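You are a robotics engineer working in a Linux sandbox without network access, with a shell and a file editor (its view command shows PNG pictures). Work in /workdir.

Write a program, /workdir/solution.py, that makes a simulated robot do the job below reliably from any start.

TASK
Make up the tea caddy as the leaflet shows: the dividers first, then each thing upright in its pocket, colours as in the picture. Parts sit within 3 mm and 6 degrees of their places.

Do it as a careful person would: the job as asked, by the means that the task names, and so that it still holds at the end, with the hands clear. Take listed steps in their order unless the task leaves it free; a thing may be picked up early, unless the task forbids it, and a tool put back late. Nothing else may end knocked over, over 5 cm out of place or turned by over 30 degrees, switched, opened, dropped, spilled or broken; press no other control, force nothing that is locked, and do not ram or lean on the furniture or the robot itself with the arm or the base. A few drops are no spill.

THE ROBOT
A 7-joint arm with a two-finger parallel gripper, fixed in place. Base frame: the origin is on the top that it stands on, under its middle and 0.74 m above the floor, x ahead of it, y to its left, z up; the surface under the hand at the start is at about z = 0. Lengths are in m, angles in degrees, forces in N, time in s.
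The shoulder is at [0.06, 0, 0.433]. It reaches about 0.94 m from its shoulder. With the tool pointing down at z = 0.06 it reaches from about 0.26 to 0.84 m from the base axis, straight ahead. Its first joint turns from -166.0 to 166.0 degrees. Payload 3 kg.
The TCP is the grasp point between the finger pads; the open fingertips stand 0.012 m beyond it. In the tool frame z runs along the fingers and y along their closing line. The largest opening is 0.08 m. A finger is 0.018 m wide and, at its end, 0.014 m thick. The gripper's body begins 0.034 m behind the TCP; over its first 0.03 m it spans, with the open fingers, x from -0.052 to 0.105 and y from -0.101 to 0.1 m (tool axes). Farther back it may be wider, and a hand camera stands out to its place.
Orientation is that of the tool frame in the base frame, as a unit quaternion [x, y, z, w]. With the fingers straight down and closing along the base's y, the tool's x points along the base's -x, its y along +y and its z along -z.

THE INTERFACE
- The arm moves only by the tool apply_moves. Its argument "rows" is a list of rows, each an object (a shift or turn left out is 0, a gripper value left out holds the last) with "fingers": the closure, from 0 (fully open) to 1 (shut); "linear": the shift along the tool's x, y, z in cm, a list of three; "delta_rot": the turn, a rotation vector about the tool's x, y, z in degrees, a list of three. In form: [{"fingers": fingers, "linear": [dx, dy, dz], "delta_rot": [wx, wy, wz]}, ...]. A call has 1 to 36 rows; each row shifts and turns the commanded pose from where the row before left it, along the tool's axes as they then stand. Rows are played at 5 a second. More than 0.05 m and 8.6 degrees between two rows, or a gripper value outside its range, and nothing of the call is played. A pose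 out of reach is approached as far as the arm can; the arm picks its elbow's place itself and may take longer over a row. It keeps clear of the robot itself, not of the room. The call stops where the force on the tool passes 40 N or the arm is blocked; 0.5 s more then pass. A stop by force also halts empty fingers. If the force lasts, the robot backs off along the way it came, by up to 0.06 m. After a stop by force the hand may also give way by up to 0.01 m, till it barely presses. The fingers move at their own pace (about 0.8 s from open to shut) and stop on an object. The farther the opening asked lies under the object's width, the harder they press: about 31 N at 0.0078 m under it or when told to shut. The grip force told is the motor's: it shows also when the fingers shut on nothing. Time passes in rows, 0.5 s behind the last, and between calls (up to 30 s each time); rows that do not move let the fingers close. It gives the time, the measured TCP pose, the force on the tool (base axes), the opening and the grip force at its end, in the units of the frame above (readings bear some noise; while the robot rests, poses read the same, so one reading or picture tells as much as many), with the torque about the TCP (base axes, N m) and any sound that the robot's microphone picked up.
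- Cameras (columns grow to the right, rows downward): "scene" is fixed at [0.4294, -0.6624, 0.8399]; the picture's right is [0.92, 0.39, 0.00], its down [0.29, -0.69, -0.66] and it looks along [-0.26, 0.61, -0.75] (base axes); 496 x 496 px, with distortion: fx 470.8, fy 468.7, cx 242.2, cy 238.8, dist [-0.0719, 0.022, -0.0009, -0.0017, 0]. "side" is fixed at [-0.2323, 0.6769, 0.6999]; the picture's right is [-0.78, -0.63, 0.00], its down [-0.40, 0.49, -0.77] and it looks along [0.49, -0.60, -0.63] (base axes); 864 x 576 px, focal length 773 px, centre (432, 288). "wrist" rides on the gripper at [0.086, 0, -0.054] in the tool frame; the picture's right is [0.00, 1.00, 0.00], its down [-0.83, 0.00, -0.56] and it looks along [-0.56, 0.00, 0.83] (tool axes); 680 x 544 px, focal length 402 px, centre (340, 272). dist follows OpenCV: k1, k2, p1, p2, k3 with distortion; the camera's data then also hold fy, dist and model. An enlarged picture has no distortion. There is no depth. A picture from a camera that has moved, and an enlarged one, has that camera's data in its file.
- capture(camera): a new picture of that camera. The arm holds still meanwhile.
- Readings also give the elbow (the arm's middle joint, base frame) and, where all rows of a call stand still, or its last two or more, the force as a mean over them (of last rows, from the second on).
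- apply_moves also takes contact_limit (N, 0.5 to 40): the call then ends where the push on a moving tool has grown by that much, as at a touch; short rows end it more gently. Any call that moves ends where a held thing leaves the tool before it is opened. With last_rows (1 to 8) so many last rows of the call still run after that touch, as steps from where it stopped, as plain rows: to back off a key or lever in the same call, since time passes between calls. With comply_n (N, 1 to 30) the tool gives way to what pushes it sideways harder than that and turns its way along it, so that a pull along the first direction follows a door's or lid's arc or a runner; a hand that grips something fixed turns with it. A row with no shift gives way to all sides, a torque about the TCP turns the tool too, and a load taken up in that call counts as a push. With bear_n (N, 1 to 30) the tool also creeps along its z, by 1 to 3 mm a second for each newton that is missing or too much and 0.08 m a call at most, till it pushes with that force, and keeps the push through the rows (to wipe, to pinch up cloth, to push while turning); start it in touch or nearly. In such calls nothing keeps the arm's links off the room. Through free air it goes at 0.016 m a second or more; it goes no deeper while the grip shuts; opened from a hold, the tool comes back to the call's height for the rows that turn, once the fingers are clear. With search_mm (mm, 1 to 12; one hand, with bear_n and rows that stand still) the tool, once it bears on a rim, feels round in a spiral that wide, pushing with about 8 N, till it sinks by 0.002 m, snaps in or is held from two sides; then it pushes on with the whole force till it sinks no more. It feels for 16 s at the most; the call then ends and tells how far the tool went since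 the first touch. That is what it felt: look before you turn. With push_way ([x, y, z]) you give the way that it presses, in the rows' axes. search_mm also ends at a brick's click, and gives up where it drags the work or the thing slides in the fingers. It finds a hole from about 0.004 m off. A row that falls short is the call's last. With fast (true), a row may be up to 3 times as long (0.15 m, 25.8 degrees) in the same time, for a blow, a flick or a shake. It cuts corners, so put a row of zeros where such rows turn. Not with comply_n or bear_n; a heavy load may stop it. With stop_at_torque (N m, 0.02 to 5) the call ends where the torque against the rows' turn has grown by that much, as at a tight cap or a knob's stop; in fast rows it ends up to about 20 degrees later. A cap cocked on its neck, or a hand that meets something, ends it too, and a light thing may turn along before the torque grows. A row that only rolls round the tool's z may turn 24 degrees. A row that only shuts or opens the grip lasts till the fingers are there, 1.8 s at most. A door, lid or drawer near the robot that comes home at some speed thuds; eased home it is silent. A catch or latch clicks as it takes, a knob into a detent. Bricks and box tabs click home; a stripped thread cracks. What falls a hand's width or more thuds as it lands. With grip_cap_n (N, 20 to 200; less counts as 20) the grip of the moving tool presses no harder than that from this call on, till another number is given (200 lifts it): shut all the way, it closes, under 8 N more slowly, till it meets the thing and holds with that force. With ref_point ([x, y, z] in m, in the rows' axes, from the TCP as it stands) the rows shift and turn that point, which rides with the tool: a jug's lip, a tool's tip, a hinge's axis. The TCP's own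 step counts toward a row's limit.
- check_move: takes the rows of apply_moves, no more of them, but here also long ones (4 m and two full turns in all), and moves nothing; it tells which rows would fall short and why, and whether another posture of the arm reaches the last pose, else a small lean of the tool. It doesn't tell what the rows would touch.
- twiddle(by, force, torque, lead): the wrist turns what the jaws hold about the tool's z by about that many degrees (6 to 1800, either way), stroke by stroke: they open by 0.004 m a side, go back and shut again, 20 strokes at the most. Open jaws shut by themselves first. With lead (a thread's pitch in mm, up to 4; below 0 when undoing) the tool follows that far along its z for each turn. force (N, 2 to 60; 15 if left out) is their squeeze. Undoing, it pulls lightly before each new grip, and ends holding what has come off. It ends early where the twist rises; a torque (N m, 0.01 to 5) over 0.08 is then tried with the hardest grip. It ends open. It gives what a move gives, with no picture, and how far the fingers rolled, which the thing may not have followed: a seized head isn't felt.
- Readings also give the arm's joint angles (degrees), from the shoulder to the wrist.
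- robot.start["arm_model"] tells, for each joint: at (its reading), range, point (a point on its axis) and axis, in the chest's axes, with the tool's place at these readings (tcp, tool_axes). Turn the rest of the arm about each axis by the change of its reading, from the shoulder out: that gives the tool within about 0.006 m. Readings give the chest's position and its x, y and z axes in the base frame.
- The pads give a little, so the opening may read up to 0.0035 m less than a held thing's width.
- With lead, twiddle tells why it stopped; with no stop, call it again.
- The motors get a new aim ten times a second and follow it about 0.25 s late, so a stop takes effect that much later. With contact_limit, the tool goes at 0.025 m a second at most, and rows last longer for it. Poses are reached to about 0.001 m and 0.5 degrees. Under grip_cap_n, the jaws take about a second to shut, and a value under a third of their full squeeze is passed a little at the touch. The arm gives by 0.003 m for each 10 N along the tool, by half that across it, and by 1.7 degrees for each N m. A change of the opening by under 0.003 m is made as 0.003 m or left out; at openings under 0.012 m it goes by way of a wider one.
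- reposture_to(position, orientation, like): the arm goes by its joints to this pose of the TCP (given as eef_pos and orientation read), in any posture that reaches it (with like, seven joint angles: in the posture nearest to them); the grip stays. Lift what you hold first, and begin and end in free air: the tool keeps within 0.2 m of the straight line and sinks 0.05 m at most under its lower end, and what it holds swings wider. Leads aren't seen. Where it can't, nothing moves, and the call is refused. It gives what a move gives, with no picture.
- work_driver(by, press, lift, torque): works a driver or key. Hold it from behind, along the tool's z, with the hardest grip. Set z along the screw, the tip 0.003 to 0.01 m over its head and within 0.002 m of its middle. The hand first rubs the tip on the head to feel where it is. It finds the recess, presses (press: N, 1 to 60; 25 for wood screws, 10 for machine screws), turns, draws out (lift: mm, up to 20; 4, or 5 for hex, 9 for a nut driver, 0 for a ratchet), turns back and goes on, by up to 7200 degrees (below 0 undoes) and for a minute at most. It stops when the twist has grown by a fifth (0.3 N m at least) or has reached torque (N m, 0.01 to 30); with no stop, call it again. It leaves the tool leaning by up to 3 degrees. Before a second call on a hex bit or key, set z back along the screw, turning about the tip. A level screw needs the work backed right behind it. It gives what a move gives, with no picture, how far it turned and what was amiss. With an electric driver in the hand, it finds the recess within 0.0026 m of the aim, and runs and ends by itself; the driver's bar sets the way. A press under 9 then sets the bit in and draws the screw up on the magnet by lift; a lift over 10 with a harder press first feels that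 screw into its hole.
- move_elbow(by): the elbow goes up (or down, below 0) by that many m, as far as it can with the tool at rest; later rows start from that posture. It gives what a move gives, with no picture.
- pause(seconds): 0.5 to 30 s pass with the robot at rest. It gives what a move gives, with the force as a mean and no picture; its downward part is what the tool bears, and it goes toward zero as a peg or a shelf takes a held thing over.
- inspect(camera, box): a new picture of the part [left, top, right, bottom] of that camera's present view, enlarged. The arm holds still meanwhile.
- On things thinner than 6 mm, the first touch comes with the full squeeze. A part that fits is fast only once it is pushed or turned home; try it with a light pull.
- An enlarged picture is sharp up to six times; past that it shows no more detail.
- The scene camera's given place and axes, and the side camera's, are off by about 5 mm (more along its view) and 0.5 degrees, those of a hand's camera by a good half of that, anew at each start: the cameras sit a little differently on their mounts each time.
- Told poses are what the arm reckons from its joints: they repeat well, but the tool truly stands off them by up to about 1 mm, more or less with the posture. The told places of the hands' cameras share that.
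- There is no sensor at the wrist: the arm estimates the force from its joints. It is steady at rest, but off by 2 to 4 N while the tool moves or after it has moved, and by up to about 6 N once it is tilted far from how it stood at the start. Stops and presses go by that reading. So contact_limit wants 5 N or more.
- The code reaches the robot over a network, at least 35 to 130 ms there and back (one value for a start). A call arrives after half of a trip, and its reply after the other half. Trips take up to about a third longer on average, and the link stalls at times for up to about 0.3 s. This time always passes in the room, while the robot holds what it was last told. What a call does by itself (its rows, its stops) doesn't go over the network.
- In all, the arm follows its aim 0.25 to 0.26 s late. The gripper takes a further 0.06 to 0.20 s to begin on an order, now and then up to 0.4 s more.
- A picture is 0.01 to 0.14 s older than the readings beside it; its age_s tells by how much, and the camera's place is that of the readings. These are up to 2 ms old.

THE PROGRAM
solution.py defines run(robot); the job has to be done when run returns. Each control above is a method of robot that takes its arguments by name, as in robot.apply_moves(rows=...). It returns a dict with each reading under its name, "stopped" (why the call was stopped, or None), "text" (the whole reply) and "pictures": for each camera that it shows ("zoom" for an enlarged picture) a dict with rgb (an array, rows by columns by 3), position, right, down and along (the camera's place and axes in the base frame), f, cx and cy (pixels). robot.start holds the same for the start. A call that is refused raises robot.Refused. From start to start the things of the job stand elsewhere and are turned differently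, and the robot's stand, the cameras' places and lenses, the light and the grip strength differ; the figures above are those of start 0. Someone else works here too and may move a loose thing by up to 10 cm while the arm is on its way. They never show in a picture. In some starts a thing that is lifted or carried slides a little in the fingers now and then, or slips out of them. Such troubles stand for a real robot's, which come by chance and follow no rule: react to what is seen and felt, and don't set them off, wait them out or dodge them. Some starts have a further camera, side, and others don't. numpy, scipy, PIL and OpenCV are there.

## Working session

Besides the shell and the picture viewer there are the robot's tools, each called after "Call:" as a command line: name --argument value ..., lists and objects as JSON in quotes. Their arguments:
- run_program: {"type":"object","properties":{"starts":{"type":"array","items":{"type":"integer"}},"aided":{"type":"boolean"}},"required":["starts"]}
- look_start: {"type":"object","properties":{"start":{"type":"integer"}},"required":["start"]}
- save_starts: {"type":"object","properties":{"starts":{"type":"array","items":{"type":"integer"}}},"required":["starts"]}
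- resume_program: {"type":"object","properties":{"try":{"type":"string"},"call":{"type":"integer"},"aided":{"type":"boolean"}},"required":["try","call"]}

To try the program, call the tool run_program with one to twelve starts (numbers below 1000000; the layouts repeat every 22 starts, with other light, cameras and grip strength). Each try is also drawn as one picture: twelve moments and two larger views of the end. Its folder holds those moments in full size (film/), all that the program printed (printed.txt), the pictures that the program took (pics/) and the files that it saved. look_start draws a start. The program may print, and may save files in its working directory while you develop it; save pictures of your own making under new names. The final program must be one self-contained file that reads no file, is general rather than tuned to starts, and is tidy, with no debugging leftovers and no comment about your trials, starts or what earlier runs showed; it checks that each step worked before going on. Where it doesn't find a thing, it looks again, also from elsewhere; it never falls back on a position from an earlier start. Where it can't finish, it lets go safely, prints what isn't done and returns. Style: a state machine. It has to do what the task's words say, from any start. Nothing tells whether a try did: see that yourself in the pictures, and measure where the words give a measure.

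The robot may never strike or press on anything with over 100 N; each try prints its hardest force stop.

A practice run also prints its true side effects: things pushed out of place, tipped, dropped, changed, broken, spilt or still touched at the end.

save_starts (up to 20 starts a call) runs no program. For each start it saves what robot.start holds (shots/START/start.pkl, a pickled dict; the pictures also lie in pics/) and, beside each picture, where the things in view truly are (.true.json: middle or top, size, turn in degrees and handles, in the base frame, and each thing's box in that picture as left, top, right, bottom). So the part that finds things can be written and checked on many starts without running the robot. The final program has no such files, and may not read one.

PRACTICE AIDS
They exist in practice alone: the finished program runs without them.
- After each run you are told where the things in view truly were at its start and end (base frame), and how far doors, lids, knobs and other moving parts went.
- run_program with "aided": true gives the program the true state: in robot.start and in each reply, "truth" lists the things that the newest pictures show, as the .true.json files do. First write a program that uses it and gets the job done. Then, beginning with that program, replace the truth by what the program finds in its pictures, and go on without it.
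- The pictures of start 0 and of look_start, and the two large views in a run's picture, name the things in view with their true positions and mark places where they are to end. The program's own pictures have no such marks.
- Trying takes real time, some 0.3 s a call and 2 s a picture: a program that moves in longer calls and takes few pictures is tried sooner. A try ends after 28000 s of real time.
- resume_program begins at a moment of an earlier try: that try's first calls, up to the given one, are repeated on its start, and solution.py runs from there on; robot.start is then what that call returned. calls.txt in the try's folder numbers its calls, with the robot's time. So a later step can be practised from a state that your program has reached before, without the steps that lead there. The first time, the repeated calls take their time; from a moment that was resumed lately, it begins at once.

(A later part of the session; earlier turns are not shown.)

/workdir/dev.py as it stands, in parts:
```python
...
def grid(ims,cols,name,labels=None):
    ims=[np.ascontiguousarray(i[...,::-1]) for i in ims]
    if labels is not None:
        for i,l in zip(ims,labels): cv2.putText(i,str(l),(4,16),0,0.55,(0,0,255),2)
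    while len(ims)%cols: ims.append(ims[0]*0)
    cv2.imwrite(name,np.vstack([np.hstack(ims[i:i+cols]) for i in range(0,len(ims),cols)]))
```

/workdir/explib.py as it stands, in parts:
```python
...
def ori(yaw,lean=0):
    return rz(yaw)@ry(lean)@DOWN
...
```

```bash
cd /workdir; cat > kin.py <<'E'
import numpy as np
def Rz(a): c,s=np.cos(a),np.sin(a); return np.array([[c,-s,0],[s,c,0],[0,0,1]])
def Ry(a): c,s=np.cos(a),np.sin(a); return np.array([[c,0,s],[0,1,0],[-s,0,c]])
S=np.array([0.06,0,0.433]); UP=np.array([0.0825,0,0.316]); FO=np.array([-0.0825,0,0.384]); TO=np.array([-0.088,0,0.207])
LIM=np.array([[-164.0, 164.0], [-99.0, 99.0], [-164.0, 164.0], [6.0, 174.0], [-164.0, 164.0], [-33.0, 179.0], [-209.0, 119.0]])
def fk(q):
    q=np.radians(q); R3=Rz(q[0])@Ry(q[1])@Rz(q[2]); e=S+R3@UP; R4=R3@Ry(q[3]); w=e+R4@FO
    R6=R4@Rz(q[4])@Ry(q[5]); return w+R6@TO,R6@Rz(q[6]),e,w
def ik(p,R,q7):
    R6=R@Rz(-np.radians(q7)); w=p-R6@TO; d=w-S; L=np.linalg.norm(d)
    a,b=np.linalg.norm(UP),np.linalg.norm(FO); c=(L*L-a*a-b*b)/(2*a*b)
    if abs(c)>1: return []
    q4=np.arccos(c)+np.arctan2(UP[0],UP[2])-np.arctan2(FO[0],FO[2])
    d4=Ry(-q4)@UP+FO; d6=R6.T@d
    h=np.hypot(d6[0],d6[2])
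    if abs(d4[2])>h: return []
    out=[]
    for sg in (1,-1):
        q6=np.arctan2(-d6[0],d6[2])+sg*np.arccos(d4[2]/h)
        d5=Ry(q6)@d6
        q5=np.arctan2(d4[1],d4[0])-np.arctan2(d5[1],d5[0])
        R3=R6@Ry(-q6)@Rz(-q5)@Ry(-q4)
        for s2 in (1,-1):
            q2=s2*np.arccos(R3[2,2]); q1=np.arctan2(s2*R3[1,2],s2*R3[0,2]); q3=np.arctan2(s2*R3[2,1],-s2*R3[2,0])
            q=(np.degrees([q1,q2,q3,q4,q5,q6,0])+180)%360-180; q[3]=np.degrees(q4); q[6]=q7
            out.append(q)
    return out
def margin(q): return np.minimum(q-LIM[:,0],LIM[:,1]-q).min()
E
python3 - <<'E'
from kin import *
from explib import ori
np.set_printoptions(precision=3,suppress=True,linewidth=150)
print(fk([11.02, 7.81, 0.78, 137.09, -0.19, 35.15, 11.96])[::2], fk([52.7, -13.8, -68.3, 173.7, -48.2, 17.4, 32.0])[::2])
for p in ([0.27,0,0.03],[0.27,0,0.14],[0.22,0.05,0.12],[0.32,0,0.14]):
    print(p)
    for q7 in range(-180,181,30):
        for q in ik(np.array(p),ori(0),q7)[::2]:
            qq=q.copy();qq[6]=0
            if margin(qq)>-8: print('  ',q.round(0),round(margin(qq)),fk(q)[2],fk(q)[3], np.abs(fk(q)[0]-p).max().round(4))
E
```

```text
(array([0.55 , 0.103, 0.261]), array([0.182, 0.025, 0.735])) (array([ 0.339, -0.   ,  0.189]), array([ 0.093, -0.083,  0.747]))
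[0.27, 0, 0.03]
   [  14.   39.   -5.  149.  160.    9. -150.] 4 [0.315 0.058 0.628] [0.346 0.044 0.237] 0.0
   [  35.   40.  -14.  153.  143.   15. -120.] 21 [0.289 0.133 0.625] [0.314 0.076 0.237] 0.0
   [ 68.  48. -33. 158. 130.  32. -90.] 16 [0.207 0.245 0.592] [0.27  0.088 0.237] 0.0
   [108.  75. -43. 164. 133.  64. -60.] 10 [0.014 0.322 0.458] [0.226 0.076 0.237] 0.0
   [145. 101. -29. 169. 152.  91. -30.] -2 [-0.159  0.203  0.302] [0.194 0.044 0.237] 0.0
   [-23.  50.  23. 169.  28. -40. -30.] -7 [ 0.34  -0.085  0.578] [0.194 0.044 0.237] 0.0
   [  0.  46.   0. 171.   0. -36.   0.] -3 [0.344 0.    0.595] [0.182 0.    0.237] 0.0
   [-145.  101.   29.  169. -152.   91.   30.] -2 [-0.159 -0.203  0.302] [ 0.194 -0.044  0.237] 0.0
   [ 23.  50. -23. 169. -28. -40.  30.] -7 [0.34  0.085 0.578] [ 0.194 -0.044  0.237] 0.0
   [-108.   75.   43.  164. -133.   64.   60.] 10 [ 0.014 -0.322  0.458] [ 0.226 -0.076  0.237] 0.0
   [ -68.   48.   33.  158. -130.   32.   90.] 16 [ 0.207 -0.245  0.592] [ 0.27  -0.088  0.237] 0.0
   [ -35.   40.   14.  153. -143.   15.  120.] 21 [ 0.289 -0.133  0.625] [ 0.314 -0.076  0.237] 0.0
   [ -14.   39.    5.  149. -160.    9.  150.] 4 [ 0.315 -0.058  0.628] [ 0.346 -0.044  0.237] 0.0
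[0.27, 0, 0.14]
   [  -3.   15.   11.  158.  158.   -8. -150.] 6 [0.221 0.008 0.717] [0.346 0.044 0.347] 0.0
   [  -5.   14.   20.  162.  135.   -7. -120.] 12 [0.212 0.016 0.722] [0.314 0.076 0.347] 0.0
   [  6.  11.  16. 169. 112.  -3. -90.] 5 [0.193 0.037 0.729] [0.27  0.088 0.347] 0.0
   [114.  44. -72. 176. 104.  43. -60.] -2 [0.034 0.249 0.643] [0.226 0.076 0.347] 0.0
   [-49.  22.  66. 176.  76. -20. -60.] -2 [ 0.214 -0.063  0.714] [0.226 0.076 0.347] 0.0
   [-114.   44.   72.  176. -104.   43.   60.] -2 [ 0.034 -0.249  0.643] [ 0.226 -0.076  0.347] 0.0
   [ 49.  22. -66. 176. -76. -20.  60.] -2 [0.214 0.063 0.714] [ 0.226 -0.076  0.347] 0.0
   [  -6.   11.  -16.  169. -112.   -3.   90.] 5 [ 0.193 -0.037  0.729] [ 0.27  -0.088  0.347] 0.0
   [   5.   14.  -20.  162. -135.   -7.  120.] 12 [ 0.212 -0.016  0.722] [ 0.314 -0.076  0.347] 0.0
   [   3.   15.  -11.  158. -158.   -8.  150.] 6 [ 0.221 -0.008  0.717] [ 0.346 -0.044  0.347] 0.0
[0.22, 0.05, 0.12]
   [  11.   17.    0.  163. -169.    0. -180.] -5 [0.228 0.034 0.711] [0.308 0.05  0.327] 0.0
   [  22.   17.    0.  163.  172.   -0. -150.] -8 [0.219 0.063 0.711] [0.296 0.094 0.327] 0.0
   [  35.   16.   -3.  165.  152.    2. -120.] 9 [0.2   0.093 0.713] [0.264 0.126 0.327] 0.0
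   [ 62.  16. -20. 170. 133.   7. -90.] 4 [0.16  0.131 0.715] [0.22  0.138 0.327] 0.0
   [112.  27. -54. 176. 119.  25. -60.] -2 [0.051 0.198 0.692] [0.176 0.126 0.327] 0.0
   [ -85.   32.   57.  177. -118.   30.   90.] -3 [ 0.147 -0.196  0.679] [ 0.22  -0.038  0.327] 0.0
   [ -34.   16.   24.  171. -130.    9.  120.] 3 [ 0.213 -0.063  0.715] [ 0.264 -0.026  0.327] 0.0
   [  -3.   16.    4.  166. -149.    2.  150.] 8 [ 0.227 -0.003  0.714] [0.296 0.006 0.327] 0.0
   [  11.   17.    0.  163. -169.    0.  180.] -5 [0.228 0.034 0.711] [0.308 0.05  0.327] 0.0
[0.32, 0, 0.14]
   [  -9.   19.   16.  149.  156.  -13. -150.] 8 [ 0.241 -0.006  0.705] [0.396 0.044 0.347] 0.0
   [ -20.   20.   33.  154.  130.  -14. -120.] 19 [ 0.237 -0.017  0.707] [0.364 0.076 0.347] 0.0
   [-43.  26.  57. 161. 101. -22. -90.] 11 [ 0.239 -0.071  0.697] [0.32  0.088 0.347] 0.0
   [104.  46. -71. 168.  97.  44. -60.] 6 [0.076 0.259 0.631] [0.276 0.076 0.347] 0.0
   [ 60.  13. -38. 168.  83.   8. -60.] 6 [0.172 0.092 0.725] [0.276 0.076 0.347] 0.0
   [ -6.   8.  18. 175.  42.  -4. -30.] -1 [0.186 0.013 0.734] [0.244 0.044 0.347] 0.0
   [  0.   7.   0. 178.   0.  -5.   0.] -4 [0.181 0.    0.736] [0.232 0.    0.347] 0.0
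   [  6.   8. -18. 175. -42.  -4.  30.] -1 [ 0.186 -0.013  0.734] [ 0.244 -0.044  0.347] 0.0
   [-104.   46.   71.  168.  -97.   44.   60.] 6 [ 0.076 -0.259  0.631] [ 0.276 -0.076  0.347] 0.0
   [-60.  13.  38. 168. -83.   8.  60.] 6 [ 0.172 -0.092  0.725] [ 0.276 -0.076  0.347] 0.0
   [  43.   26.  -57.  161. -101.  -22.   90.] 11 [0.239 0.071 0.697] [ 0.32  -0.088  0.347] 0.0
   [  20.   20.  -33.  154. -130.  -14.  120.] 19 [0.237 0.017 0.707] [ 0.364 -0.076  0.347] 0.0
   [   9.   19.  -16.  149. -156.  -13.  150.] 8 [0.241 0.006 0.705] [ 0.396 -0.044  0.347] 0.0
```

```bash
cd /workdir
mkdir -p src exp; cat > src/00_head.py <<'E'
"""Makes up the tea caddy as its leaflet shows.

Things are found and measured in the pictures of the hand camera, by fitting
the edges of their shapes.  A state machine takes each of them through
locate, grasp, carry, insert and verify.  Lengths are in m, angles in degrees.
"""
from dataclasses import dataclass, field, replace

import cv2
import numpy as np
from scipy import ndimage
from scipy.spatial.transform import Rotation

MM = 0.001
X, Y, Z = np.eye(3)


# ---------------------------------------------------------------- geometry

def turn(axis, degrees):
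    """Rotation matrices about the x (0), y (1) or z (2) axis."""
    angle = np.radians(np.asarray(degrees, float))
    i, j = (axis + 1) % 3, (axis + 2) % 3
    out = np.zeros(angle.shape + (3, 3))
    out[..., axis, axis] = 1
    out[..., i, i] = out[..., j, j] = np.cos(angle)
    out[..., j, i] = np.sin(angle)
    out[..., i, j] = -np.sin(angle)
    return out


def frame(position=(0, 0, 0), rotation=np.eye(3)):
    out = np.eye(4)
    out[:3, :3], out[:3, 3] = rotation, position
    return out


def flat(x, y, z, yaw=0.0):
    return frame((x, y, z), turn(2, yaw))


def twist(six):
    """The frame of a shift and a rotation vector (radians)."""
    return frame(six[:3], Rotation.from_rotvec(six[3:]).as_matrix())


def inverse(pose):
    return frame(-pose[:3, :3].T @ pose[:3, 3], pose[:3, :3].T)


def moved(pose, points):
    return np.asarray(points) @ pose[:3, :3].T + pose[:3, 3]


def shifted(pose, offset):
    return frame(pose[:3, 3] + offset, pose[:3, :3])


def yaw_of(pose):
    return np.degrees(np.arctan2(pose[1, 0], pose[0, 0]))


def tilt_of(pose):
    return np.degrees(np.arccos(np.clip(pose[2, 2], -1, 1)))


def wrapped(degrees, period=360.0):
    return (degrees + period / 2) % period - period / 2


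def distance(a, b):
    """Shift and turn between two poses."""
    cosine = (np.trace(a[:3, :3].T @ b[:3, :3]) - 1) / 2
    return np.linalg.norm(a[:3, 3] - b[:3, 3]), np.degrees(np.arccos(np.clip(cosine, -1, 1)))


def unit(vectors):
    return vectors / np.maximum(np.linalg.norm(vectors, axis=-1, keepdims=True), 1e-12)


def lattice(*axes):
    return np.stack(np.meshgrid(*axes, indexing="ij"), -1).reshape(-1, len(axes))


def pointing_down(position, yaw, lean=0.0):
    """A tool pose; at yaw 0 the camera is on the -x side, and a lean raises it."""
    return frame(position, turn(2, yaw) @ turn(1, 180 + lean))


@dataclass
class Solid:
    """A box, or a cylinder about its z axis, to keep clear of."""
    pose: np.ndarray
    half: tuple
    round: bool = False

    def gap(self, points):
        local = (points - self.pose[:3, 3]) @ self.pose[:3, :3]
        if self.round:
            over = np.stack([np.hypot(local[..., 0], local[..., 1]) - self.half[0],
                             np.abs(local[..., 2]) - self.half[2]], -1)
        else:
            over = np.abs(local) - self.half
        return np.linalg.norm(np.maximum(over, 0), axis=-1) + np.minimum(over.max(-1), 0)


def least_gap(solids, points):
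    gap = np.full(points.shape[:-1], 1.0)
    for solid in solids:
        gap = np.minimum(gap, solid.gap(points))
    return gap


def box_points(low, high, step):
    """Points all over the faces of a box."""
    axes = [np.linspace(a, b, max(2, int(np.ceil((b - a) / step)) + 1)) for a, b in zip(low, high)]
    points = lattice(*axes)
    return points[(np.isclose(points, low) | np.isclose(points, high)).any(1)]


E
cat > src/10_kin.py <<'E'
# -------------------------------------------------------------- kinematics

SHOULDER = np.array([0.06, 0.0, 0.433])
UPPER_ARM = np.array([0.0825, 0.0, 0.316])
FOREARM = np.array([-0.0825, 0.0, 0.384])
WRIST_TO_TCP = np.array([-0.088, 0.0, 0.207])
JOINT_RANGE = np.array([[-164, 164], [-99, 99], [-164, 164], [6, 174],
                        [-164, 164], [-33, 179], [-209, 119]], float)
CAMERA_AT = np.array([0.086, 0.0, -0.054])
CAMERA_LEAN = 34.0
FINGERTIP = 0.012
FINGER_WIDTH = 0.018
FINGER_THICKNESS = 0.014
WIDEST = 0.08

HAND_BODY = np.vstack([box_points((-0.034, -0.101, -0.105), (0.034, 0.101, -0.034), 0.024),
                       box_points((-0.052, -0.05, -0.105), (-0.034, 0.05, -0.034), 0.035),
                       box_points((0.06, -0.026, -0.09), (0.108, 0.026, -0.034), 0.026)])
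STAND = Solid(flat(-0.02, 0.043, 0.075), (0.172, 0.175, 0.027))
TRUNK = [Solid(flat(0.02, 0.0, 0.17), (0.115, 0.095, 0.07)),
         Solid(flat(0.06, 0.0, 0.3), (0.075, 0.075, 0.2), round=True),
         Solid(flat(0.06, 0.0, 0.433), (0.125, 0.125, 0.065), round=True)]
MAST = Solid(flat(-0.14, 0.16, 0.8), (0.045, 0.045, 0.7), round=True)


class Postures:
    """Where the arm's parts are at each row of joint angles."""

    def __init__(self, joints):
        q = self.joints = np.atleast_2d(np.asarray(joints, float))
        frames, rotation = [], np.eye(3)
        for index in range(7):
            rotation = rotation @ turn(1 if index % 2 else 2, q[:, index])
            frames.append(rotation)
        self.frames = frames
        self.elbow = SHOULDER + frames[2] @ UPPER_ARM
        self.wrist = self.elbow + frames[3] @ FOREARM
        self.tcp = self.wrist + frames[5] @ WRIST_TO_TCP
        self.rotation = frames[6]

    def pose(self, row=0):
        return frame(self.tcp[row], self.rotation[row])

    def on_tool(self, points):
        return self.tcp[:, None] + points @ self.rotation.transpose(0, 2, 1)

    def jacobian(self):
        axes = np.stack([f[:, :, 1 if i % 2 else 2] for i, f in enumerate(self.frames)], 1)
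        shoulder = np.broadcast_to(SHOULDER, self.tcp.shape)
        pivots = np.stack([shoulder] * 3 + [self.elbow, self.wrist, self.wrist, self.tcp], 1)
        return np.concatenate([np.cross(axes, self.tcp[:, None] - pivots), axes], 2).transpose(0, 2, 1)

    def slack(self):
        """How many degrees each posture is from the end of a joint's range."""
        return np.minimum(self.joints - JOINT_RANGE[:, 0], JOINT_RANGE[:, 1] - self.joints).min(1)

    def link_gap(self, solids):
        """The room that the links leave to the solids and to the robot itself."""
        forearm = self.elbow[:, None] + np.linspace(0, 1, 6)[:, None] * (self.wrist - self.elbow)[:, None]
        flange = self.on_tool(np.outer([-0.14, -0.19, -0.24], Z))
        links = np.concatenate([forearm, flange], 1)
        outer = least_gap(solids + [STAND, MAST], links).min(1) - 0.075
        inner = least_gap(TRUNK, links[:, 4:]).min(1) - 0.06
        return np.minimum(outer, inner)


def inverse_kinematics(pose, step=8.0):
    """Joint angles that reach a tool pose, for a grid of values of the last joint."""
    q7 = np.arange(JOINT_RANGE[6, 0], JOINT_RANGE[6, 1], step)
    link6 = pose[:3, :3] @ turn(2, -q7)
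    reach = pose[:3, 3] - link6 @ WRIST_TO_TCP - SHOULDER
    upper, fore = np.linalg.norm(UPPER_ARM), np.linalg.norm(FOREARM)
    bend = np.arctan2(UPPER_ARM[0], UPPER_ARM[2]) - np.arctan2(FOREARM[0], FOREARM[2])
    found = []
    with np.errstate(invalid="ignore"):
        q4 = np.degrees(np.arccos(((reach ** 2).sum(1) - upper ** 2 - fore ** 2) / (2 * upper * fore)) + bend)
        in4 = turn(1, -q4) @ UPPER_ARM + FOREARM
        in6 = np.einsum("nij,ni->nj", link6, reach)
        spread = np.arccos(in4[:, 2] / np.hypot(in6[:, 0], in6[:, 2]))
        for side in (1, -1):
            q6 = np.degrees(np.arctan2(-in6[:, 0], in6[:, 2]) + side * spread)
            in5 = np.einsum("nij,nj->ni", turn(1, q6), in6)
            q5 = np.degrees(np.arctan2(in4[:, 1], in4[:, 0]) - np.arctan2(in5[:, 1], in5[:, 0]))
            link3 = link6 @ turn(1, -q6) @ turn(2, -q5) @ turn(1, -q4)
            for way in (1, -1):
                q1 = np.degrees(np.arctan2(way * link3[:, 1, 2], way * link3[:, 0, 2]))
                q2 = np.degrees(way * np.arccos(link3[:, 2, 2]))
                q3 = np.degrees(np.arctan2(way * link3[:, 2, 1], -way * link3[:, 2, 0]))
                found.append(np.stack([q1, q2, q3, q4, wrapped(q5), wrapped(q6), q7], 1))
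        joints = np.vstack(found)
        return joints[((joints > JOINT_RANGE[:, 0]) & (joints < JOINT_RANGE[:, 1])).all(1)]


def followed(joints, goal, steps=6):
    """Where these postures end if the tool goes straight to a pose by least joint motion."""
    joints = np.array(joints, float)
    for left in list(range(steps, 0, -1)) + [1]:
        now = Postures(joints)
        spin = Rotation.from_matrix(goal[:3, :3] @ now.rotation.transpose(0, 2, 1)).as_rotvec()
        error = np.hstack([goal[:3, 3] - now.tcp, spin]) / left
        jacobian = now.jacobian()
        normal = jacobian @ jacobian.transpose(0, 2, 1) + 1e-5 * np.eye(6)
        joints += np.degrees(np.einsum("nij,ni->nj", jacobian, np.linalg.solve(normal, error[..., None])[..., 0]))
    return joints


def good_postures(poses, solids):
    """Postures for the first pose from which the others can be followed, each with its cost."""
    joints = inverse_kinematics(poses[0])
    cost, now = np.zeros(len(joints)), joints
    for index, pose in enumerate(poses):
        if not len(joints):
            break
        now = followed(now, pose) if index else now
        arm = Postures(now)
        slack, gap = arm.slack(), arm.link_gap(solids)
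        weakest = np.linalg.svd(arm.jacobian(), compute_uv=False)[:, -1]
        cost = np.maximum(cost, 12 * np.maximum(22 - slack, 0) + 3000 * np.maximum(0.04 - gap, 0)
                          + 3000 * np.maximum(0.05 - weakest, 0) + 600 * np.maximum(0.58 - arm.elbow[:, 2], 0))
        keep = (slack > 3) & (gap > 0.005) & (np.abs(arm.tcp - pose[:3, 3]).max(1) < 2 * MM)
        joints, now, cost = joints[keep], now[keep], cost[keep]
    return joints, cost


E
cat > build.sh <<'E'
#!/bin/bash
# usage: build.sh [exp file]; with an exp file its run() replaces the real one
cd /workdir; cat src/*.py > lib.py; cat lib.py $1 > solution.py; python3 -c "import ast;ast.parse(open('solution.py').read())"
E
chmod +x build.sh
cat > exp/e1.py <<'E'
import pickle
def camera_pose(c,yaw,lean=CAMERA_LEAN):
    T=pointing_down((0,0,0),yaw,lean); return shifted(T,np.array(c)-T[:3,:3]@CAMERA_AT)
def run(robot):
    st={'r':robot.start}; log=[]
    def cur(): return frame(st['r']['eef_pos'],Rotation.from_quat(st['r']['orientation']).as_matrix())
    def line(T):
        A=cur(); w=Rotation.from_matrix(A[:3,:3].T@T[:3,:3]).as_rotvec(); d,a=distance(A,T); n=int(max(d/0.04,a/8))+1
        rows=[{'linear':((A[:3,:3]@Rotation.from_rotvec(w*i/n).as_matrix()).T@(T[:3,3]-A[:3,3])/n*100).tolist(),'delta_rot':np.degrees(w/n).tolist()} for i in range(n)]
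        pred=followed([st['r']['joint angles']],T)[0]
        st['r']=robot.apply_moves(rows=rows); print('line',np.round(pred,1),st['r']['joint angles'],st['r']['stopped'],np.round(distance(cur(),T),4))
    def rep(T):
        q,c=good_postures([T],[]); q0=np.array(st['r']['joint angles']); i=np.argmin(c+np.linalg.norm(q-q0,axis=1))
        t=st['r']['t']
        try:
            st['r']=robot.reposture_to(position=T[:3,3].tolist(),orientation=Rotation.from_matrix(T[:3,:3]).as_quat().tolist(),like=q[i].tolist())
            print('rep',np.round(q[i],1),round(c[i]),st['r']['joint angles'],round(st['r']['t']-t,1),st['r']['stopped'],np.round(distance(cur(),T),4))
        except robot.Refused as e: print('refused',np.round(q[i]),e)
    def shot(tag,box=None):
        r=robot.capture(camera='wrist') if box is None else robot.inspect(camera='wrist',box=box)
        p=r['pictures']['wrist' if box is None else 'zoom']; log.append((tag,{k:v for k,v in st['r'].items() if k not in('pictures','truth')},p))
    T=cur(); line(shifted(T,[0,0,0.42-T[2,3]]))
    for az in (55,0,-55):
        rep(camera_pose(turn(2,az)@[0.33,0,0.58]+0.06*X,az)); shot('survey')
    tr={t['name']:t for t in robot.start['truth']}
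    for name,yaws in (('camomile tea carton',[0]),('tea caddy',[0,90,170]),('sugar pot lid',[0,90])):
        t=tr[name]; c=np.array(t['centre']); a=t['yaw']+90 if name[0]=='c' else a
        if name[0]=='c': c=c+turn(2,a)@[-0.11,-0.12,0]
        if name[0]=='s': c=c+turn(2,a)@[-0.01,0.07,0]
        for y in yaws:
            if y==0: rep(camera_pose([c[0],c[1],0.33],a))
            else: rep(shifted(pointing_down([c[0],c[1],0.27],a+y),turn(2,a)@[0.03,0,0]+turn(2,a+y)@[-0.06,0,0]))
            shot(name)
    pickle.dump(log,open('log.pkl','wb'))
E
./build.sh exp/e1.py
```

```text
(no output)
```

Call:
run_program --starts '[0,3]' --aided true

```text
start 0: the program crashed; ended at 14 s after 11 calls; force stops 0; side effects: none; picture: runs/006_start0/film.png
truly, at the start (base frame, m): tea caddy middle [0.282, 0.048, 0.016], turned -87.0 degrees; long divider middle [0.39, 0.355, 0.015], turned -90.0 degrees; sugar pot lid middle [0.31, 0.285, 0.018], turned -90.0 degrees; short divider middle [0.34, 0.42, 0.015], turned -90.0 degrees; short divider middle [0.29, 0.42, 0.015], turned -90.0 degrees; purple coffee pod middle [0.375, -0.364, 0.02], turned 89.0 degrees; gold coffee pod middle [0.102, -0.414, 0.016], turned -68.0 degrees; teal coffee pod middle [0.134, -0.297, 0.016], turned -96.0 degrees; sugar pot middle [0.21, 0.285, 0.024], turned -90.0 degrees; pod block middle [0.21, 0.417, 0.021], turned -90.0 degrees; tea cup middle [0.269, -0.15, 0.035], turned -18.0 degrees; tea cup middle [0.273, -0.26, 0.035], turned -90.0 degrees; mint tea carton middle [0.276, -0.336, 0.036], turned 84.0 degrees; breakfast tea carton middle [0.188, -0.327, 0.036], turned -164.0 degrees; camomile tea carton middle [0.37, -0.159, 0.036], turned -90.0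 degrees; jasmine tea carton middle [0.37, -0.223, 0.036], turned -90.0 degrees
truly, at the end (base frame, m): tea caddy middle [0.282, 0.048, 0.016], turned -87.0 degrees; long divider middle [0.39, 0.355, 0.015], turned -90.0 degrees; sugar pot lid middle [0.31, 0.285, 0.018], turned -90.0 degrees; short divider middle [0.34, 0.42, 0.015], turned -90.0 degrees; short divider middle [0.29, 0.42, 0.015], turned -90.0 degrees; purple coffee pod middle [0.375, -0.364, 0.02], turned 89.0 degrees; gold coffee pod middle [0.102, -0.414, 0.016], turned -68.0 degrees; teal coffee pod middle [0.134, -0.297, 0.016], turned -96.0 degrees; sugar pot middle [0.21, 0.285, 0.024], turned -90.0 degrees; pod block middle [0.21, 0.417, 0.021], turned -90.0 degrees; tea cup middle [0.269, -0.15, 0.035], turned -18.0 degrees; tea cup middle [0.273, -0.26, 0.035], turned -90.0 degrees; mint tea carton middle [0.276, -0.336, 0.036], turned 84.0 degrees; breakfast tea carton middle [0.188, -0.327, 0.036], turned -164.0 degrees; camomile tea carton middle [0.37, -0.159, 0.036], turned -90.0 degrees; jasmine tea carton middle [0.37, -0.223, 0.036], turned -90.0 degrees
line [ 1.100e+01 -7.200e+00  8.000e-01  1.286e+02  1.000e-01  5.860e+01
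  1.170e+01] [10.8, -7.3, 1.1, 128.8, 0.1, 58.5, 11.8] None [0.0011 0.    ]
rep [ 47.8 -10.4   6.7 119.9   0.7 104.5  -1. ] 0 [46.3, -10.5, 8.3, 120.0, 0.7, 104.4, -1.2] 1.9 None [0.0007 0.3192]
rep [ 42.5 -13.6 -39.  119.8  -4.9 104.8   7. ] 0 [41.6, -13.3, -38.3, 119.8, -4.9, 104.9, 6.8] 2.4 None [0.0008 0.2968]
rep [ 10.7 -21.6 -58.2 119.5 -10.4 106.1  15. ] 0 [8.3, -20.1, -56.5, 119.5, -9.4, 105.8, 13.9] 2.7 None [0.001 0.145]
rep [ -9.1   5.9 -31.  144.  -21.4  59.6 -25. ] 0 [-7.6, 5.9, -32.4, 144.2, -21.4, 59.3, -24.9] 2.9 None [2.00e-04 2.08e-01]
rep [ 37.5  -6.2 -30.5 156.8   1.6  62.3   7. ] 58 [35.2, -6.3, -28.0, 157.0, 1.6, 62.1, 6.8] 2.2 None [3.000e-04 4.599e-01]
Traceback (most recent call last):
  File "solution.py", line 276, in run
    else: rep(shifted(pointing_down([c[0],c[1],0.27],a+y),turn(2,a)@[0.03,0,0]+turn(2,a+y)@[-0.06,0,0]))
          ~~~^^^^^^^^^^^^^^^^^^^^^^^^^^^^^^^^^^^^^^^^^^^^^^^^^^^^^^^^^^^^^^^^^^^^^^^^^^^^^^^^^^^^^^^^^^^
  File "solution.py", line 257, in rep
    q,c=good_postures([T],[]); q0=np.array(st['r']['joint angles']); i=np.argmin(c+np.linalg.norm(q-q0,axis=1))
                                                                       ~~~~~~~~~^^^^^^^^^^^^^^^^^^^^^^^^^^^^^^^
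ValueError: attempt to get argmin of an empty sequence

start 3: the program ran to its end; ended at 30 s after 19 calls; force stops 0; side effects: none; picture: runs/006_start3/film.png
truly, at the start (base frame, m): tea caddy middle [0.319, 0.0, 0.016], turned 89.0 degrees; long divider middle [0.39, 0.305, 0.015], turned -90.0 degrees; sugar pot lid middle [0.31, 0.235, 0.018], turned -90.0 degrees; short divider middle [0.34, 0.37, 0.015], turned -90.0 degrees; short divider middle [0.29, 0.37, 0.015], turned -90.0 degrees; purple coffee pod middle [0.202, -0.383, 0.02], turned -84.0 degrees; gold coffee pod middle [0.113, -0.329, 0.016], turned 32.0 degrees; teal coffee pod middle [0.262, -0.403, 0.02], turned -166.0 degrees; sugar pot middle [0.21, 0.235, 0.024], turned -90.0 degrees; pod block middle [0.21, 0.367, 0.021], turned -90.0 degrees; tea cup middle [0.284, -0.197, 0.035], turned -169.0 degrees; tea cup middle [0.273, -0.31, 0.035], turned -90.0 degrees; mint tea carton middle [0.37, -0.401, 0.036], turned -90.0 degrees; breakfast tea carton middle [0.37, -0.337, 0.036], turned -90.0 degrees; camomile tea carton middle [0.37, -0.209, 0.036], turned -90.0 degrees; jasmine tea carton middle [0.37, -0.273, 0.036], turned -90.0 degrees
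truly, at the end (base frame, m): tea caddy middle [0.319, 0.0, 0.016], turned 89.0 degrees; long divider middle [0.39, 0.305, 0.015], turned -90.0 degrees; sugar pot lid middle [0.31, 0.235, 0.018], turned -90.0 degrees; short divider middle [0.34, 0.37, 0.015], turned -90.0 degrees; short divider middle [0.29, 0.37, 0.015], turned -90.0 degrees; purple coffee pod middle [0.202, -0.383, 0.02], turned -84.0 degrees; gold coffee pod middle [0.113, -0.329, 0.016], turned 32.0 degrees; teal coffee pod middle [0.262, -0.403, 0.02], turned -166.0 degrees; sugar pot middle [0.21, 0.235, 0.024], turned -90.0 degrees; pod block middle [0.21, 0.367, 0.021], turned -90.0 degrees; tea cup middle [0.284, -0.197, 0.035], turned -169.0 degrees; tea cup middle [0.273, -0.31, 0.035], turned -90.0 degrees; mint tea carton middle [0.37, -0.401, 0.036], turned -90.0 degrees; breakfast tea carton middle [0.37, -0.337, 0.036], turned -90.0 degrees; camomile tea carton middle [0.37, -0.209, 0.036], turned -90.0 degrees; jasmine tea carton middle [0.37, -0.273, 0.036], turned -90.0 degrees
line [-5.830e+01 -1.560e+01 -3.000e-01  1.375e+02 -1.000e-01  5.820e+01
 -5.860e+01] [-57.3, -15.9, -1.3, 137.7, -0.4, 58.1, -58.3] None [0.001  0.1146]
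rep [  4.8 -15.4  45.8 119.8   6.3 105.   -9. ] 0 [6.2, -15.0, 44.6, 119.8, 6.0, 104.9, -8.6] 3.0 None [0.0003 0.1578]
rep [ -7.2 -10.4   6.7 119.9   0.7 104.5  -1. ] 0 [-7.1, -10.6, 6.6, 120.0, 0.7, 104.4, -1.1] 2.8 None [0.0009 0.2874]
rep [-12.5 -13.6 -39.  119.8  -4.9 104.8   7. ] 0 [-13.5, -13.3, -38.1, 119.8, -4.6, 104.7, 6.8] 3.1 None [0.0011 0.0675]
rep [ -1.6  12.9 -43.  138.3 -17.6  58.1 -33. ] 0 [-2.9, 12.7, -41.7, 138.2, -17.9, 58.3, -33.0] 2.3 None [0.001  0.4145]
rep [ 92.3  19.9 -89.4 149.8  19.6  67.2 -17. ] 0 [92.3, 19.5, -89.4, 149.8, 19.1, 66.8, -16.5] 3.7 None [0.0011 0.2874]
rep [ 45.3 -60.5 -71.8 168.3 -66.1  64.7 -57. ] 274 [44.1, -57.1, -70.2, 168.5, -64.0, 61.7, -58.4] 3.1 None [0.0005 0.2292]
rep [  64.7  -49.1  -75.8  159.8  -61.4   56.6 -129. ] 93 [64.0, -46.9, -74.8, 159.9, -59.8, 55.0, -129.8] 2.9 None [0.0006 0.3442]
rep [ 84.3  16.5 -45.3 133.6  34.   68.6  15. ] 0 [81.4, 15.8, -42.3, 133.5, 33.1, 68.1, 15.7] 4.5 None [0.0008 0.1186]
rep [115.2 -58.9 -80.4 156.  -68.1  65.5  -1. ] 48 [115.0, -57.8, -80.4, 156.0, -67.4, 64.6, -1.3] 3.4 None [0.0005 0.081 ]
```

```bash
cd /workdir; python3 - <<'E'
from dev import *
L=pickle.load(open('runs/006_start3/log.pkl','rb'))
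grid([p['rgb'] for _,_,p in L],3,'v/a.png',[t for t,_,_ in L])
E
```

```text
(no output)
```

View /workdir/v/a.png

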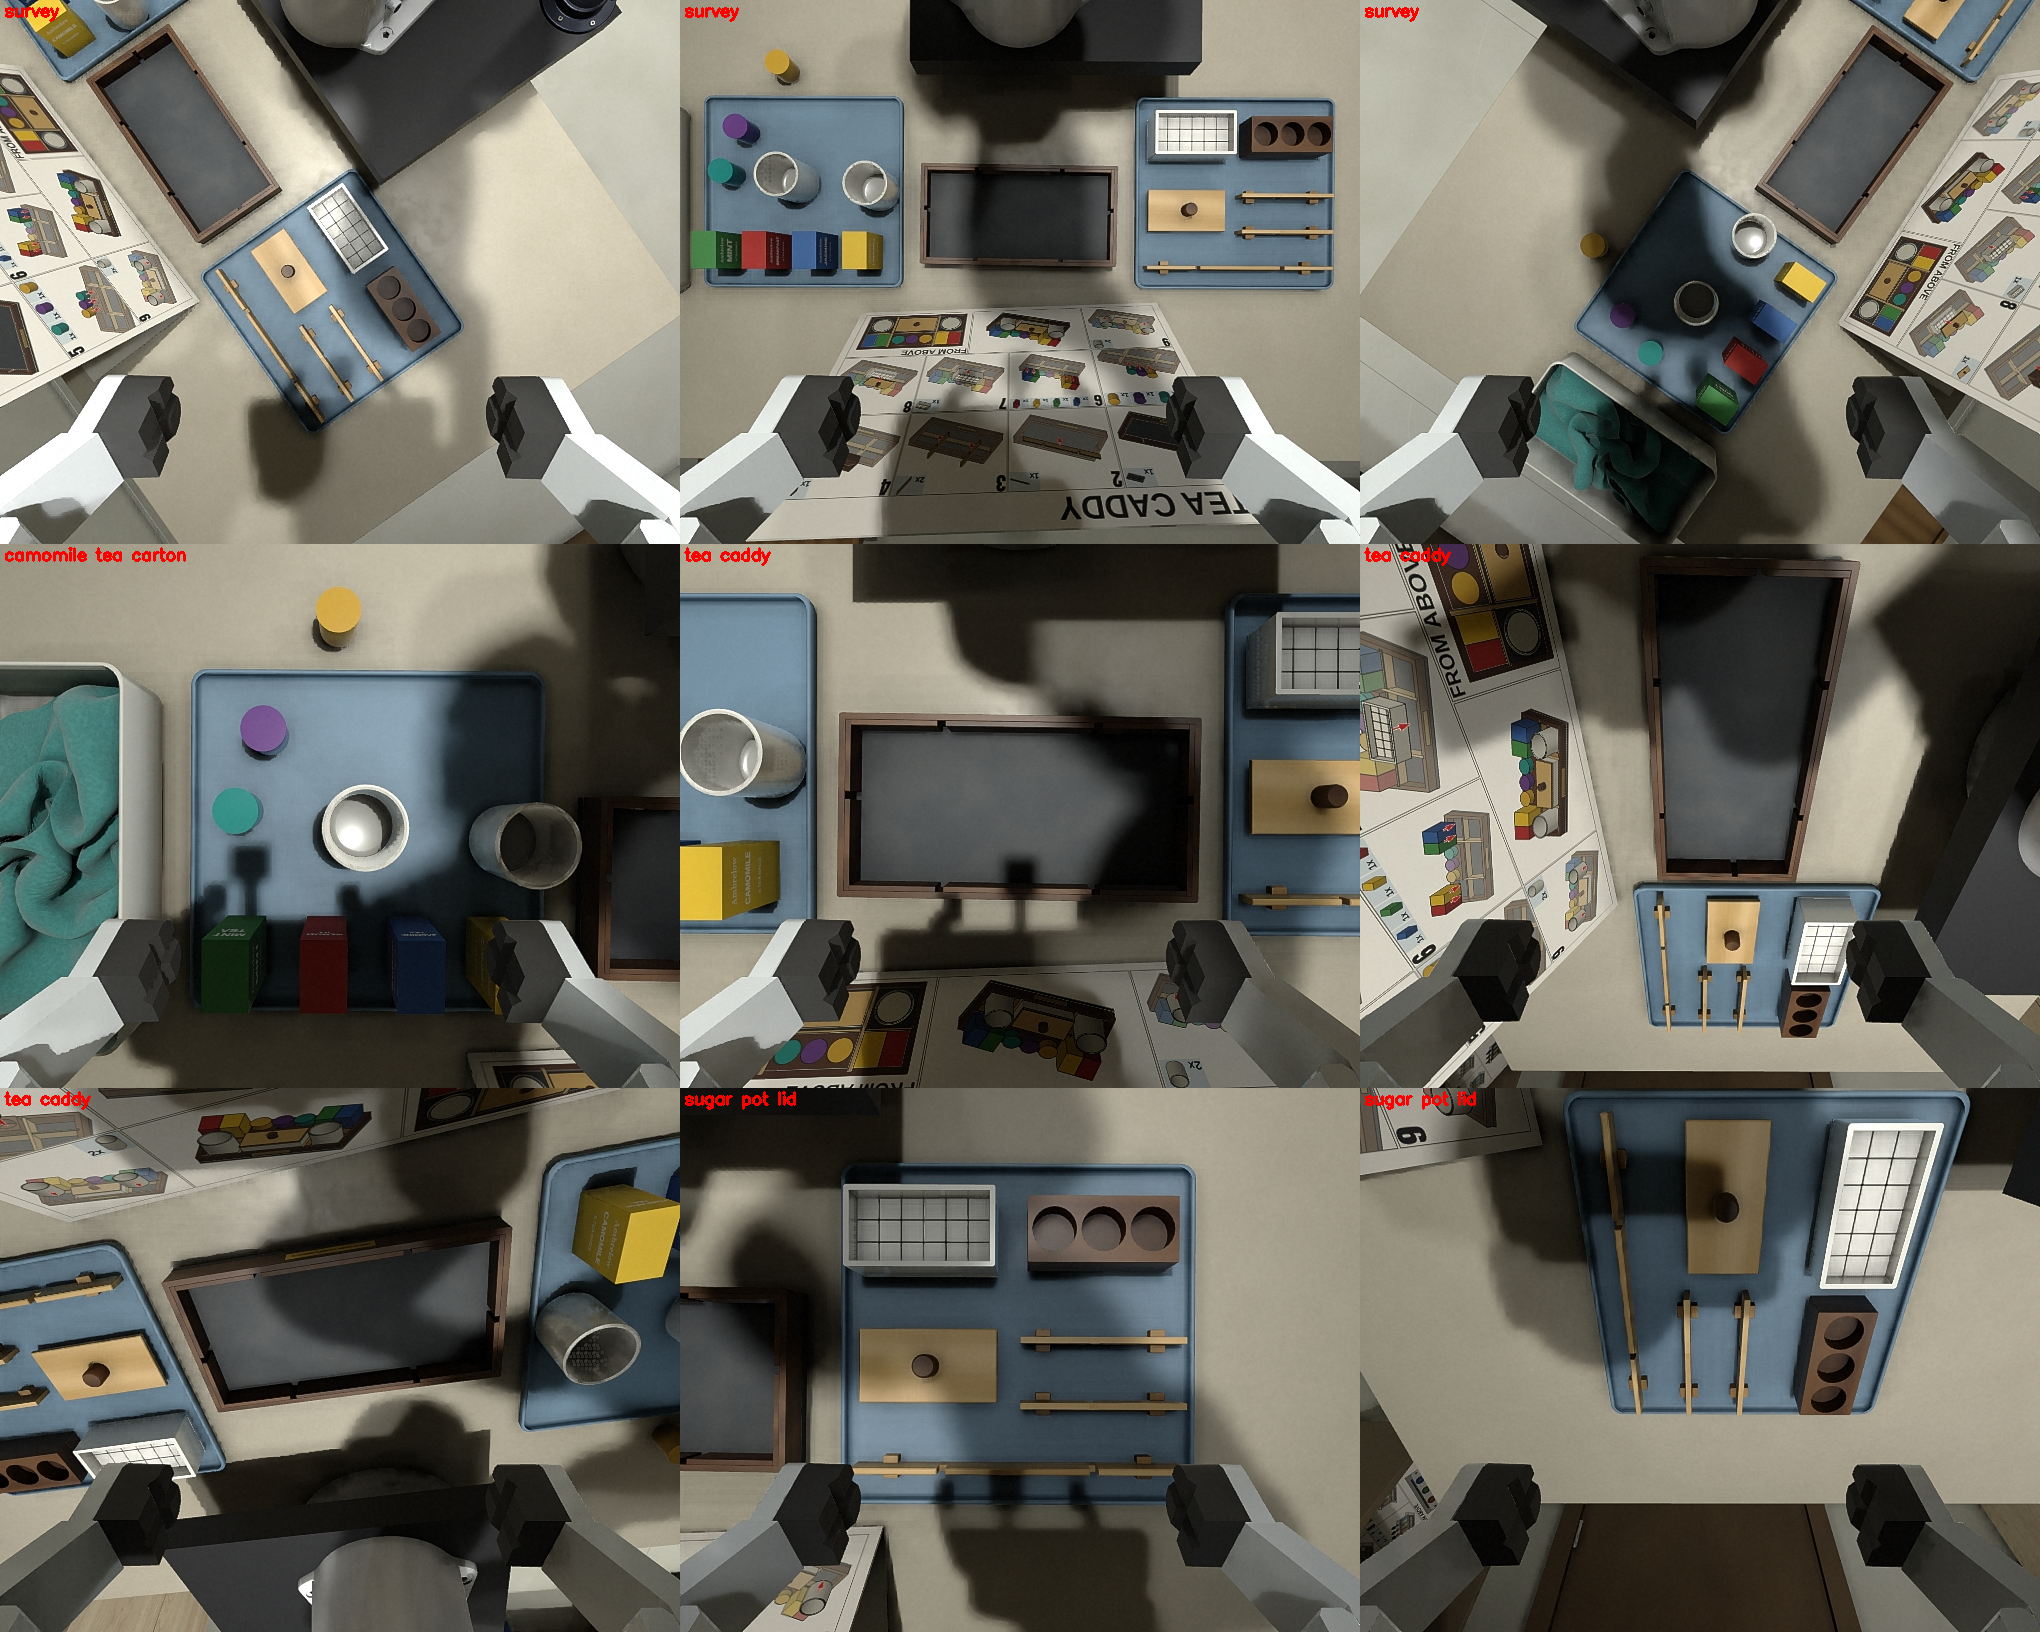

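```bash
cd /workdir; cat > exp/common.py <<'E'
import pickle
def camera_pose(c,yaw,lean=CAMERA_LEAN):
    T=pointing_down((0,0,0),yaw,lean); return shifted(T,np.array(c)-T[:3,:3]@CAMERA_AT)
class Exp:
    def __init__(s,robot): s.robot=robot; s.r=robot.start; s.log=[]; s.tr={t['name']:t for t in robot.start.get('truth',[])}
    def cur(s): return frame(s.r['eef_pos'],Rotation.from_quat(s.r['orientation']).as_matrix())
    def line(s,T,step=0.04,fingers=None,**k):
        A=s.cur(); w=Rotation.from_matrix(A[:3,:3].T@T[:3,:3]).as_rotvec(); d,a=distance(A,T); n=int(max(d/step,a/8))+1
        rows=[{'linear':((A[:3,:3]@Rotation.from_rotvec(w*i/n).as_matrix()).T@(T[:3,3]-A[:3,3])/n*100).tolist(),'delta_rot':np.degrees(w/n).tolist()} for i in range(n)]
        if fingers is not None: rows[0]['fingers']=fingers
        s.r=s.robot.apply_moves(rows=rows,**k)
        if s.r['stopped']: print('stopped',s.r['stopped'])
    def grip(s,f,**k):
        s.r=s.robot.apply_moves(rows=[{'fingers':f}],**k); print('grip',f,s.r['finger_gap'],s.r['grasp_force'],s.r['stopped'])
    def rep(s,T,more=[]):
        q,c=good_postures([T]+more,[]); q0=np.array(s.r['joint angles'])
        for i in np.argsort(c+np.linalg.norm(q-q0,axis=1))[:6]:
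            try:
                s.r=s.robot.reposture_to(position=T[:3,3].tolist(),orientation=Rotation.from_matrix(T[:3,:3]).as_quat().tolist(),like=q[i].tolist()); return True
            except s.robot.Refused as e: print('refused',np.round(q[i]),e)
        print('no posture',T[:3,3]); return False
    def shot(s,tag,box=None):
        r=s.robot.capture(camera='wrist') if box is None else s.robot.inspect(camera='wrist',box=box)
        p=r['pictures']['wrist' if box is None else 'zoom']; s.log.append((tag,{k:v for k,v in s.r.items() if k not in('pictures','truth')},p,r.get('truth')))
    def zoom(s,tag,P,w):
        T=s.cur(); c=moved(T,CAMERA_AT); ax=T[:3,:3]@np.array([[0,1,0],[-0.827,0,-0.562],[-0.562,0,0.827]]).T
        d=(np.array(P)-c)@ax; u,v=340+402.3*d[0]/d[2],272+402.3*d[1]/d[2]; h=w/2/d[2]*402.3
        s.shot(tag,[max(0,u-h),max(0,v-h*0.8),min(680,u+h),min(544,v+h*0.8)])
    def up(s): T=s.cur(); s.line(shifted(T,[0,0,0.42-T[2,3]]))
    def save(s): pickle.dump(s.log,open('log.pkl','wb'))
E
cat > exp/e2.py <<'E'
def run(robot):
    e=Exp(robot); e.up(); tr=e.tr
    def over(tag,P,w,h=0.3,off=(0,0),yaw=0,lean=34):
        P=np.array(P,float)
        if e.rep(camera_pose([P[0]+off[0],P[1]+off[1],h],yaw,lean)): e.zoom(tag,P,w)
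    C=flat(0.319,0,0,89)
    over('cad',moved(C,[0,0,0.03]),0.3,0.33)
    e.zoom('slotE',moved(C,[0.125,0,0.03]),0.08); e.zoom('slotE2',moved(C,[-0.125,0,0.03]),0.08)
    e.zoom('slotS',moved(C,[0.058,0.06,0.03]),0.08); e.zoom('slotS2',moved(C,[-0.058,-0.06,0.03]),0.08)
    over('cadobl',moved(C,[0,0,0.02]),0.3,0.25,(0.08,0.1),150,5)
    over('pot',[0.21,0.235,0.04],0.14,0.3,(0.03,0.02),30); over('blk',[0.21,0.367,0.04],0.14,0.3,(0,0),30)
    over('lid',[0.31,0.235,0.015],0.14,0.3,(0,0),30)
    over('sh',[0.315,0.37,0.02],0.16,0.3,(0,0),0); over('long',[0.39,0.305,0.02],0.29,0.3,(0,0),0)
    over('shobl',[0.315,0.37,0.015],0.16,0.17,(-0.15,0),0,-5)
    e.zoom('lidobl',[0.31,0.235,0.015],0.16)
    over('longobl',[0.39,0.305,0.015],0.29,0.2,(-0.14,0),0,-5)
    over('cup',[0.273,-0.31,0.06],0.1,0.3,(0,0),-30)
    over('cupobl',[0.273,-0.31,0.035],0.12,0.2,(-0.15,-0.02),0,-5)
    e.zoom('carton',[0.37,-0.401,0.035],0.12)
    over('podobl',[0.113,-0.329,0.016],0.07,0.18,(0.16,0.0),180,-5)
    e.save()
E
cat exp/common.py exp/e2.py > /tmp/e.py; ./build.sh /tmp/e.py
```

```text
(no output)
```

Call:
run_program --starts '[3]'

```text
start 3: the program ran to its end; ended at 37 s after 32 calls; force stops 0; side effects: none; picture: runs/007_start3/film.png
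truly, at the start (base frame, m): tea caddy middle [0.319, 0.0, 0.016], turned 89.0 degrees; long divider middle [0.39, 0.305, 0.015], turned -90.0 degrees; sugar pot lid middle [0.31, 0.235, 0.018], turned -90.0 degrees; short divider middle [0.34, 0.37, 0.015], turned -90.0 degrees; short divider middle [0.29, 0.37, 0.015], turned -90.0 degrees; purple coffee pod middle [0.202, -0.383, 0.02], turned -84.0 degrees; gold coffee pod middle [0.113, -0.329, 0.016], turned 32.0 degrees; teal coffee pod middle [0.262, -0.403, 0.02], turned -166.0 degrees; sugar pot middle [0.21, 0.235, 0.024], turned -90.0 degrees; pod block middle [0.21, 0.367, 0.021], turned -90.0 degrees; tea cup middle [0.284, -0.197, 0.035], turned -169.0 degrees; tea cup middle [0.273, -0.31, 0.035], turned -90.0 degrees; mint tea carton middle [0.37, -0.401, 0.036], turned -90.0 degrees; breakfast tea carton middle [0.37, -0.337, 0.036], turned -90.0 degrees; camomile tea carton middle [0.37, -0.209, 0.036], turned -90.0 degrees; jasmine tea carton middle [0.37, -0.273, 0.036], turned -90.0 degrees
truly, at the end (base frame, m): tea caddy middle [0.319, 0.0, 0.016], turned 89.0 degrees; long divider middle [0.39, 0.305, 0.015], turned -90.0 degrees; sugar pot lid middle [0.31, 0.235, 0.018], turned -90.0 degrees; short divider middle [0.34, 0.37, 0.015], turned -90.0 degrees; short divider middle [0.29, 0.37, 0.015], turned -90.0 degrees; purple coffee pod middle [0.202, -0.383, 0.02], turned -84.0 degrees; gold coffee pod middle [0.113, -0.329, 0.016], turned 32.0 degrees; teal coffee pod middle [0.262, -0.403, 0.02], turned -166.0 degrees; sugar pot middle [0.21, 0.235, 0.024], turned -90.0 degrees; pod block middle [0.21, 0.367, 0.021], turned -90.0 degrees; tea cup middle [0.284, -0.197, 0.035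], turned -169.0 degrees; tea cup middle [0.273, -0.31, 0.035], turned -90.0 degrees; mint tea carton middle [0.37, -0.401, 0.036], turned -90.0 degrees; breakfast tea carton middle [0.37, -0.337, 0.036], turned -90.0 degrees; camomile tea carton middle [0.37, -0.209, 0.036], turned -90.0 degrees; jasmine tea carton middle [0.37, -0.273, 0.036], turned -90.0 degrees
refused [-80.  43.  88. 166. -85.  46. -65.] it found no way there; nothing moved
```

```bash
cd /workdir; python3 - <<'E'
from dev import *
L=pickle.load(open(sorted(glob.glob('runs/*/log.pkl'))[-1],'rb'))
grid([l[2]['rgb'] for l in L[:9]],3,'v/a.png',[l[0] for l in L[:9]])
grid([l[2]['rgb'] for l in L[9:]],3,'v/b.png',[l[0] for l in L[9:]])
E
```

```text
(no output)
```

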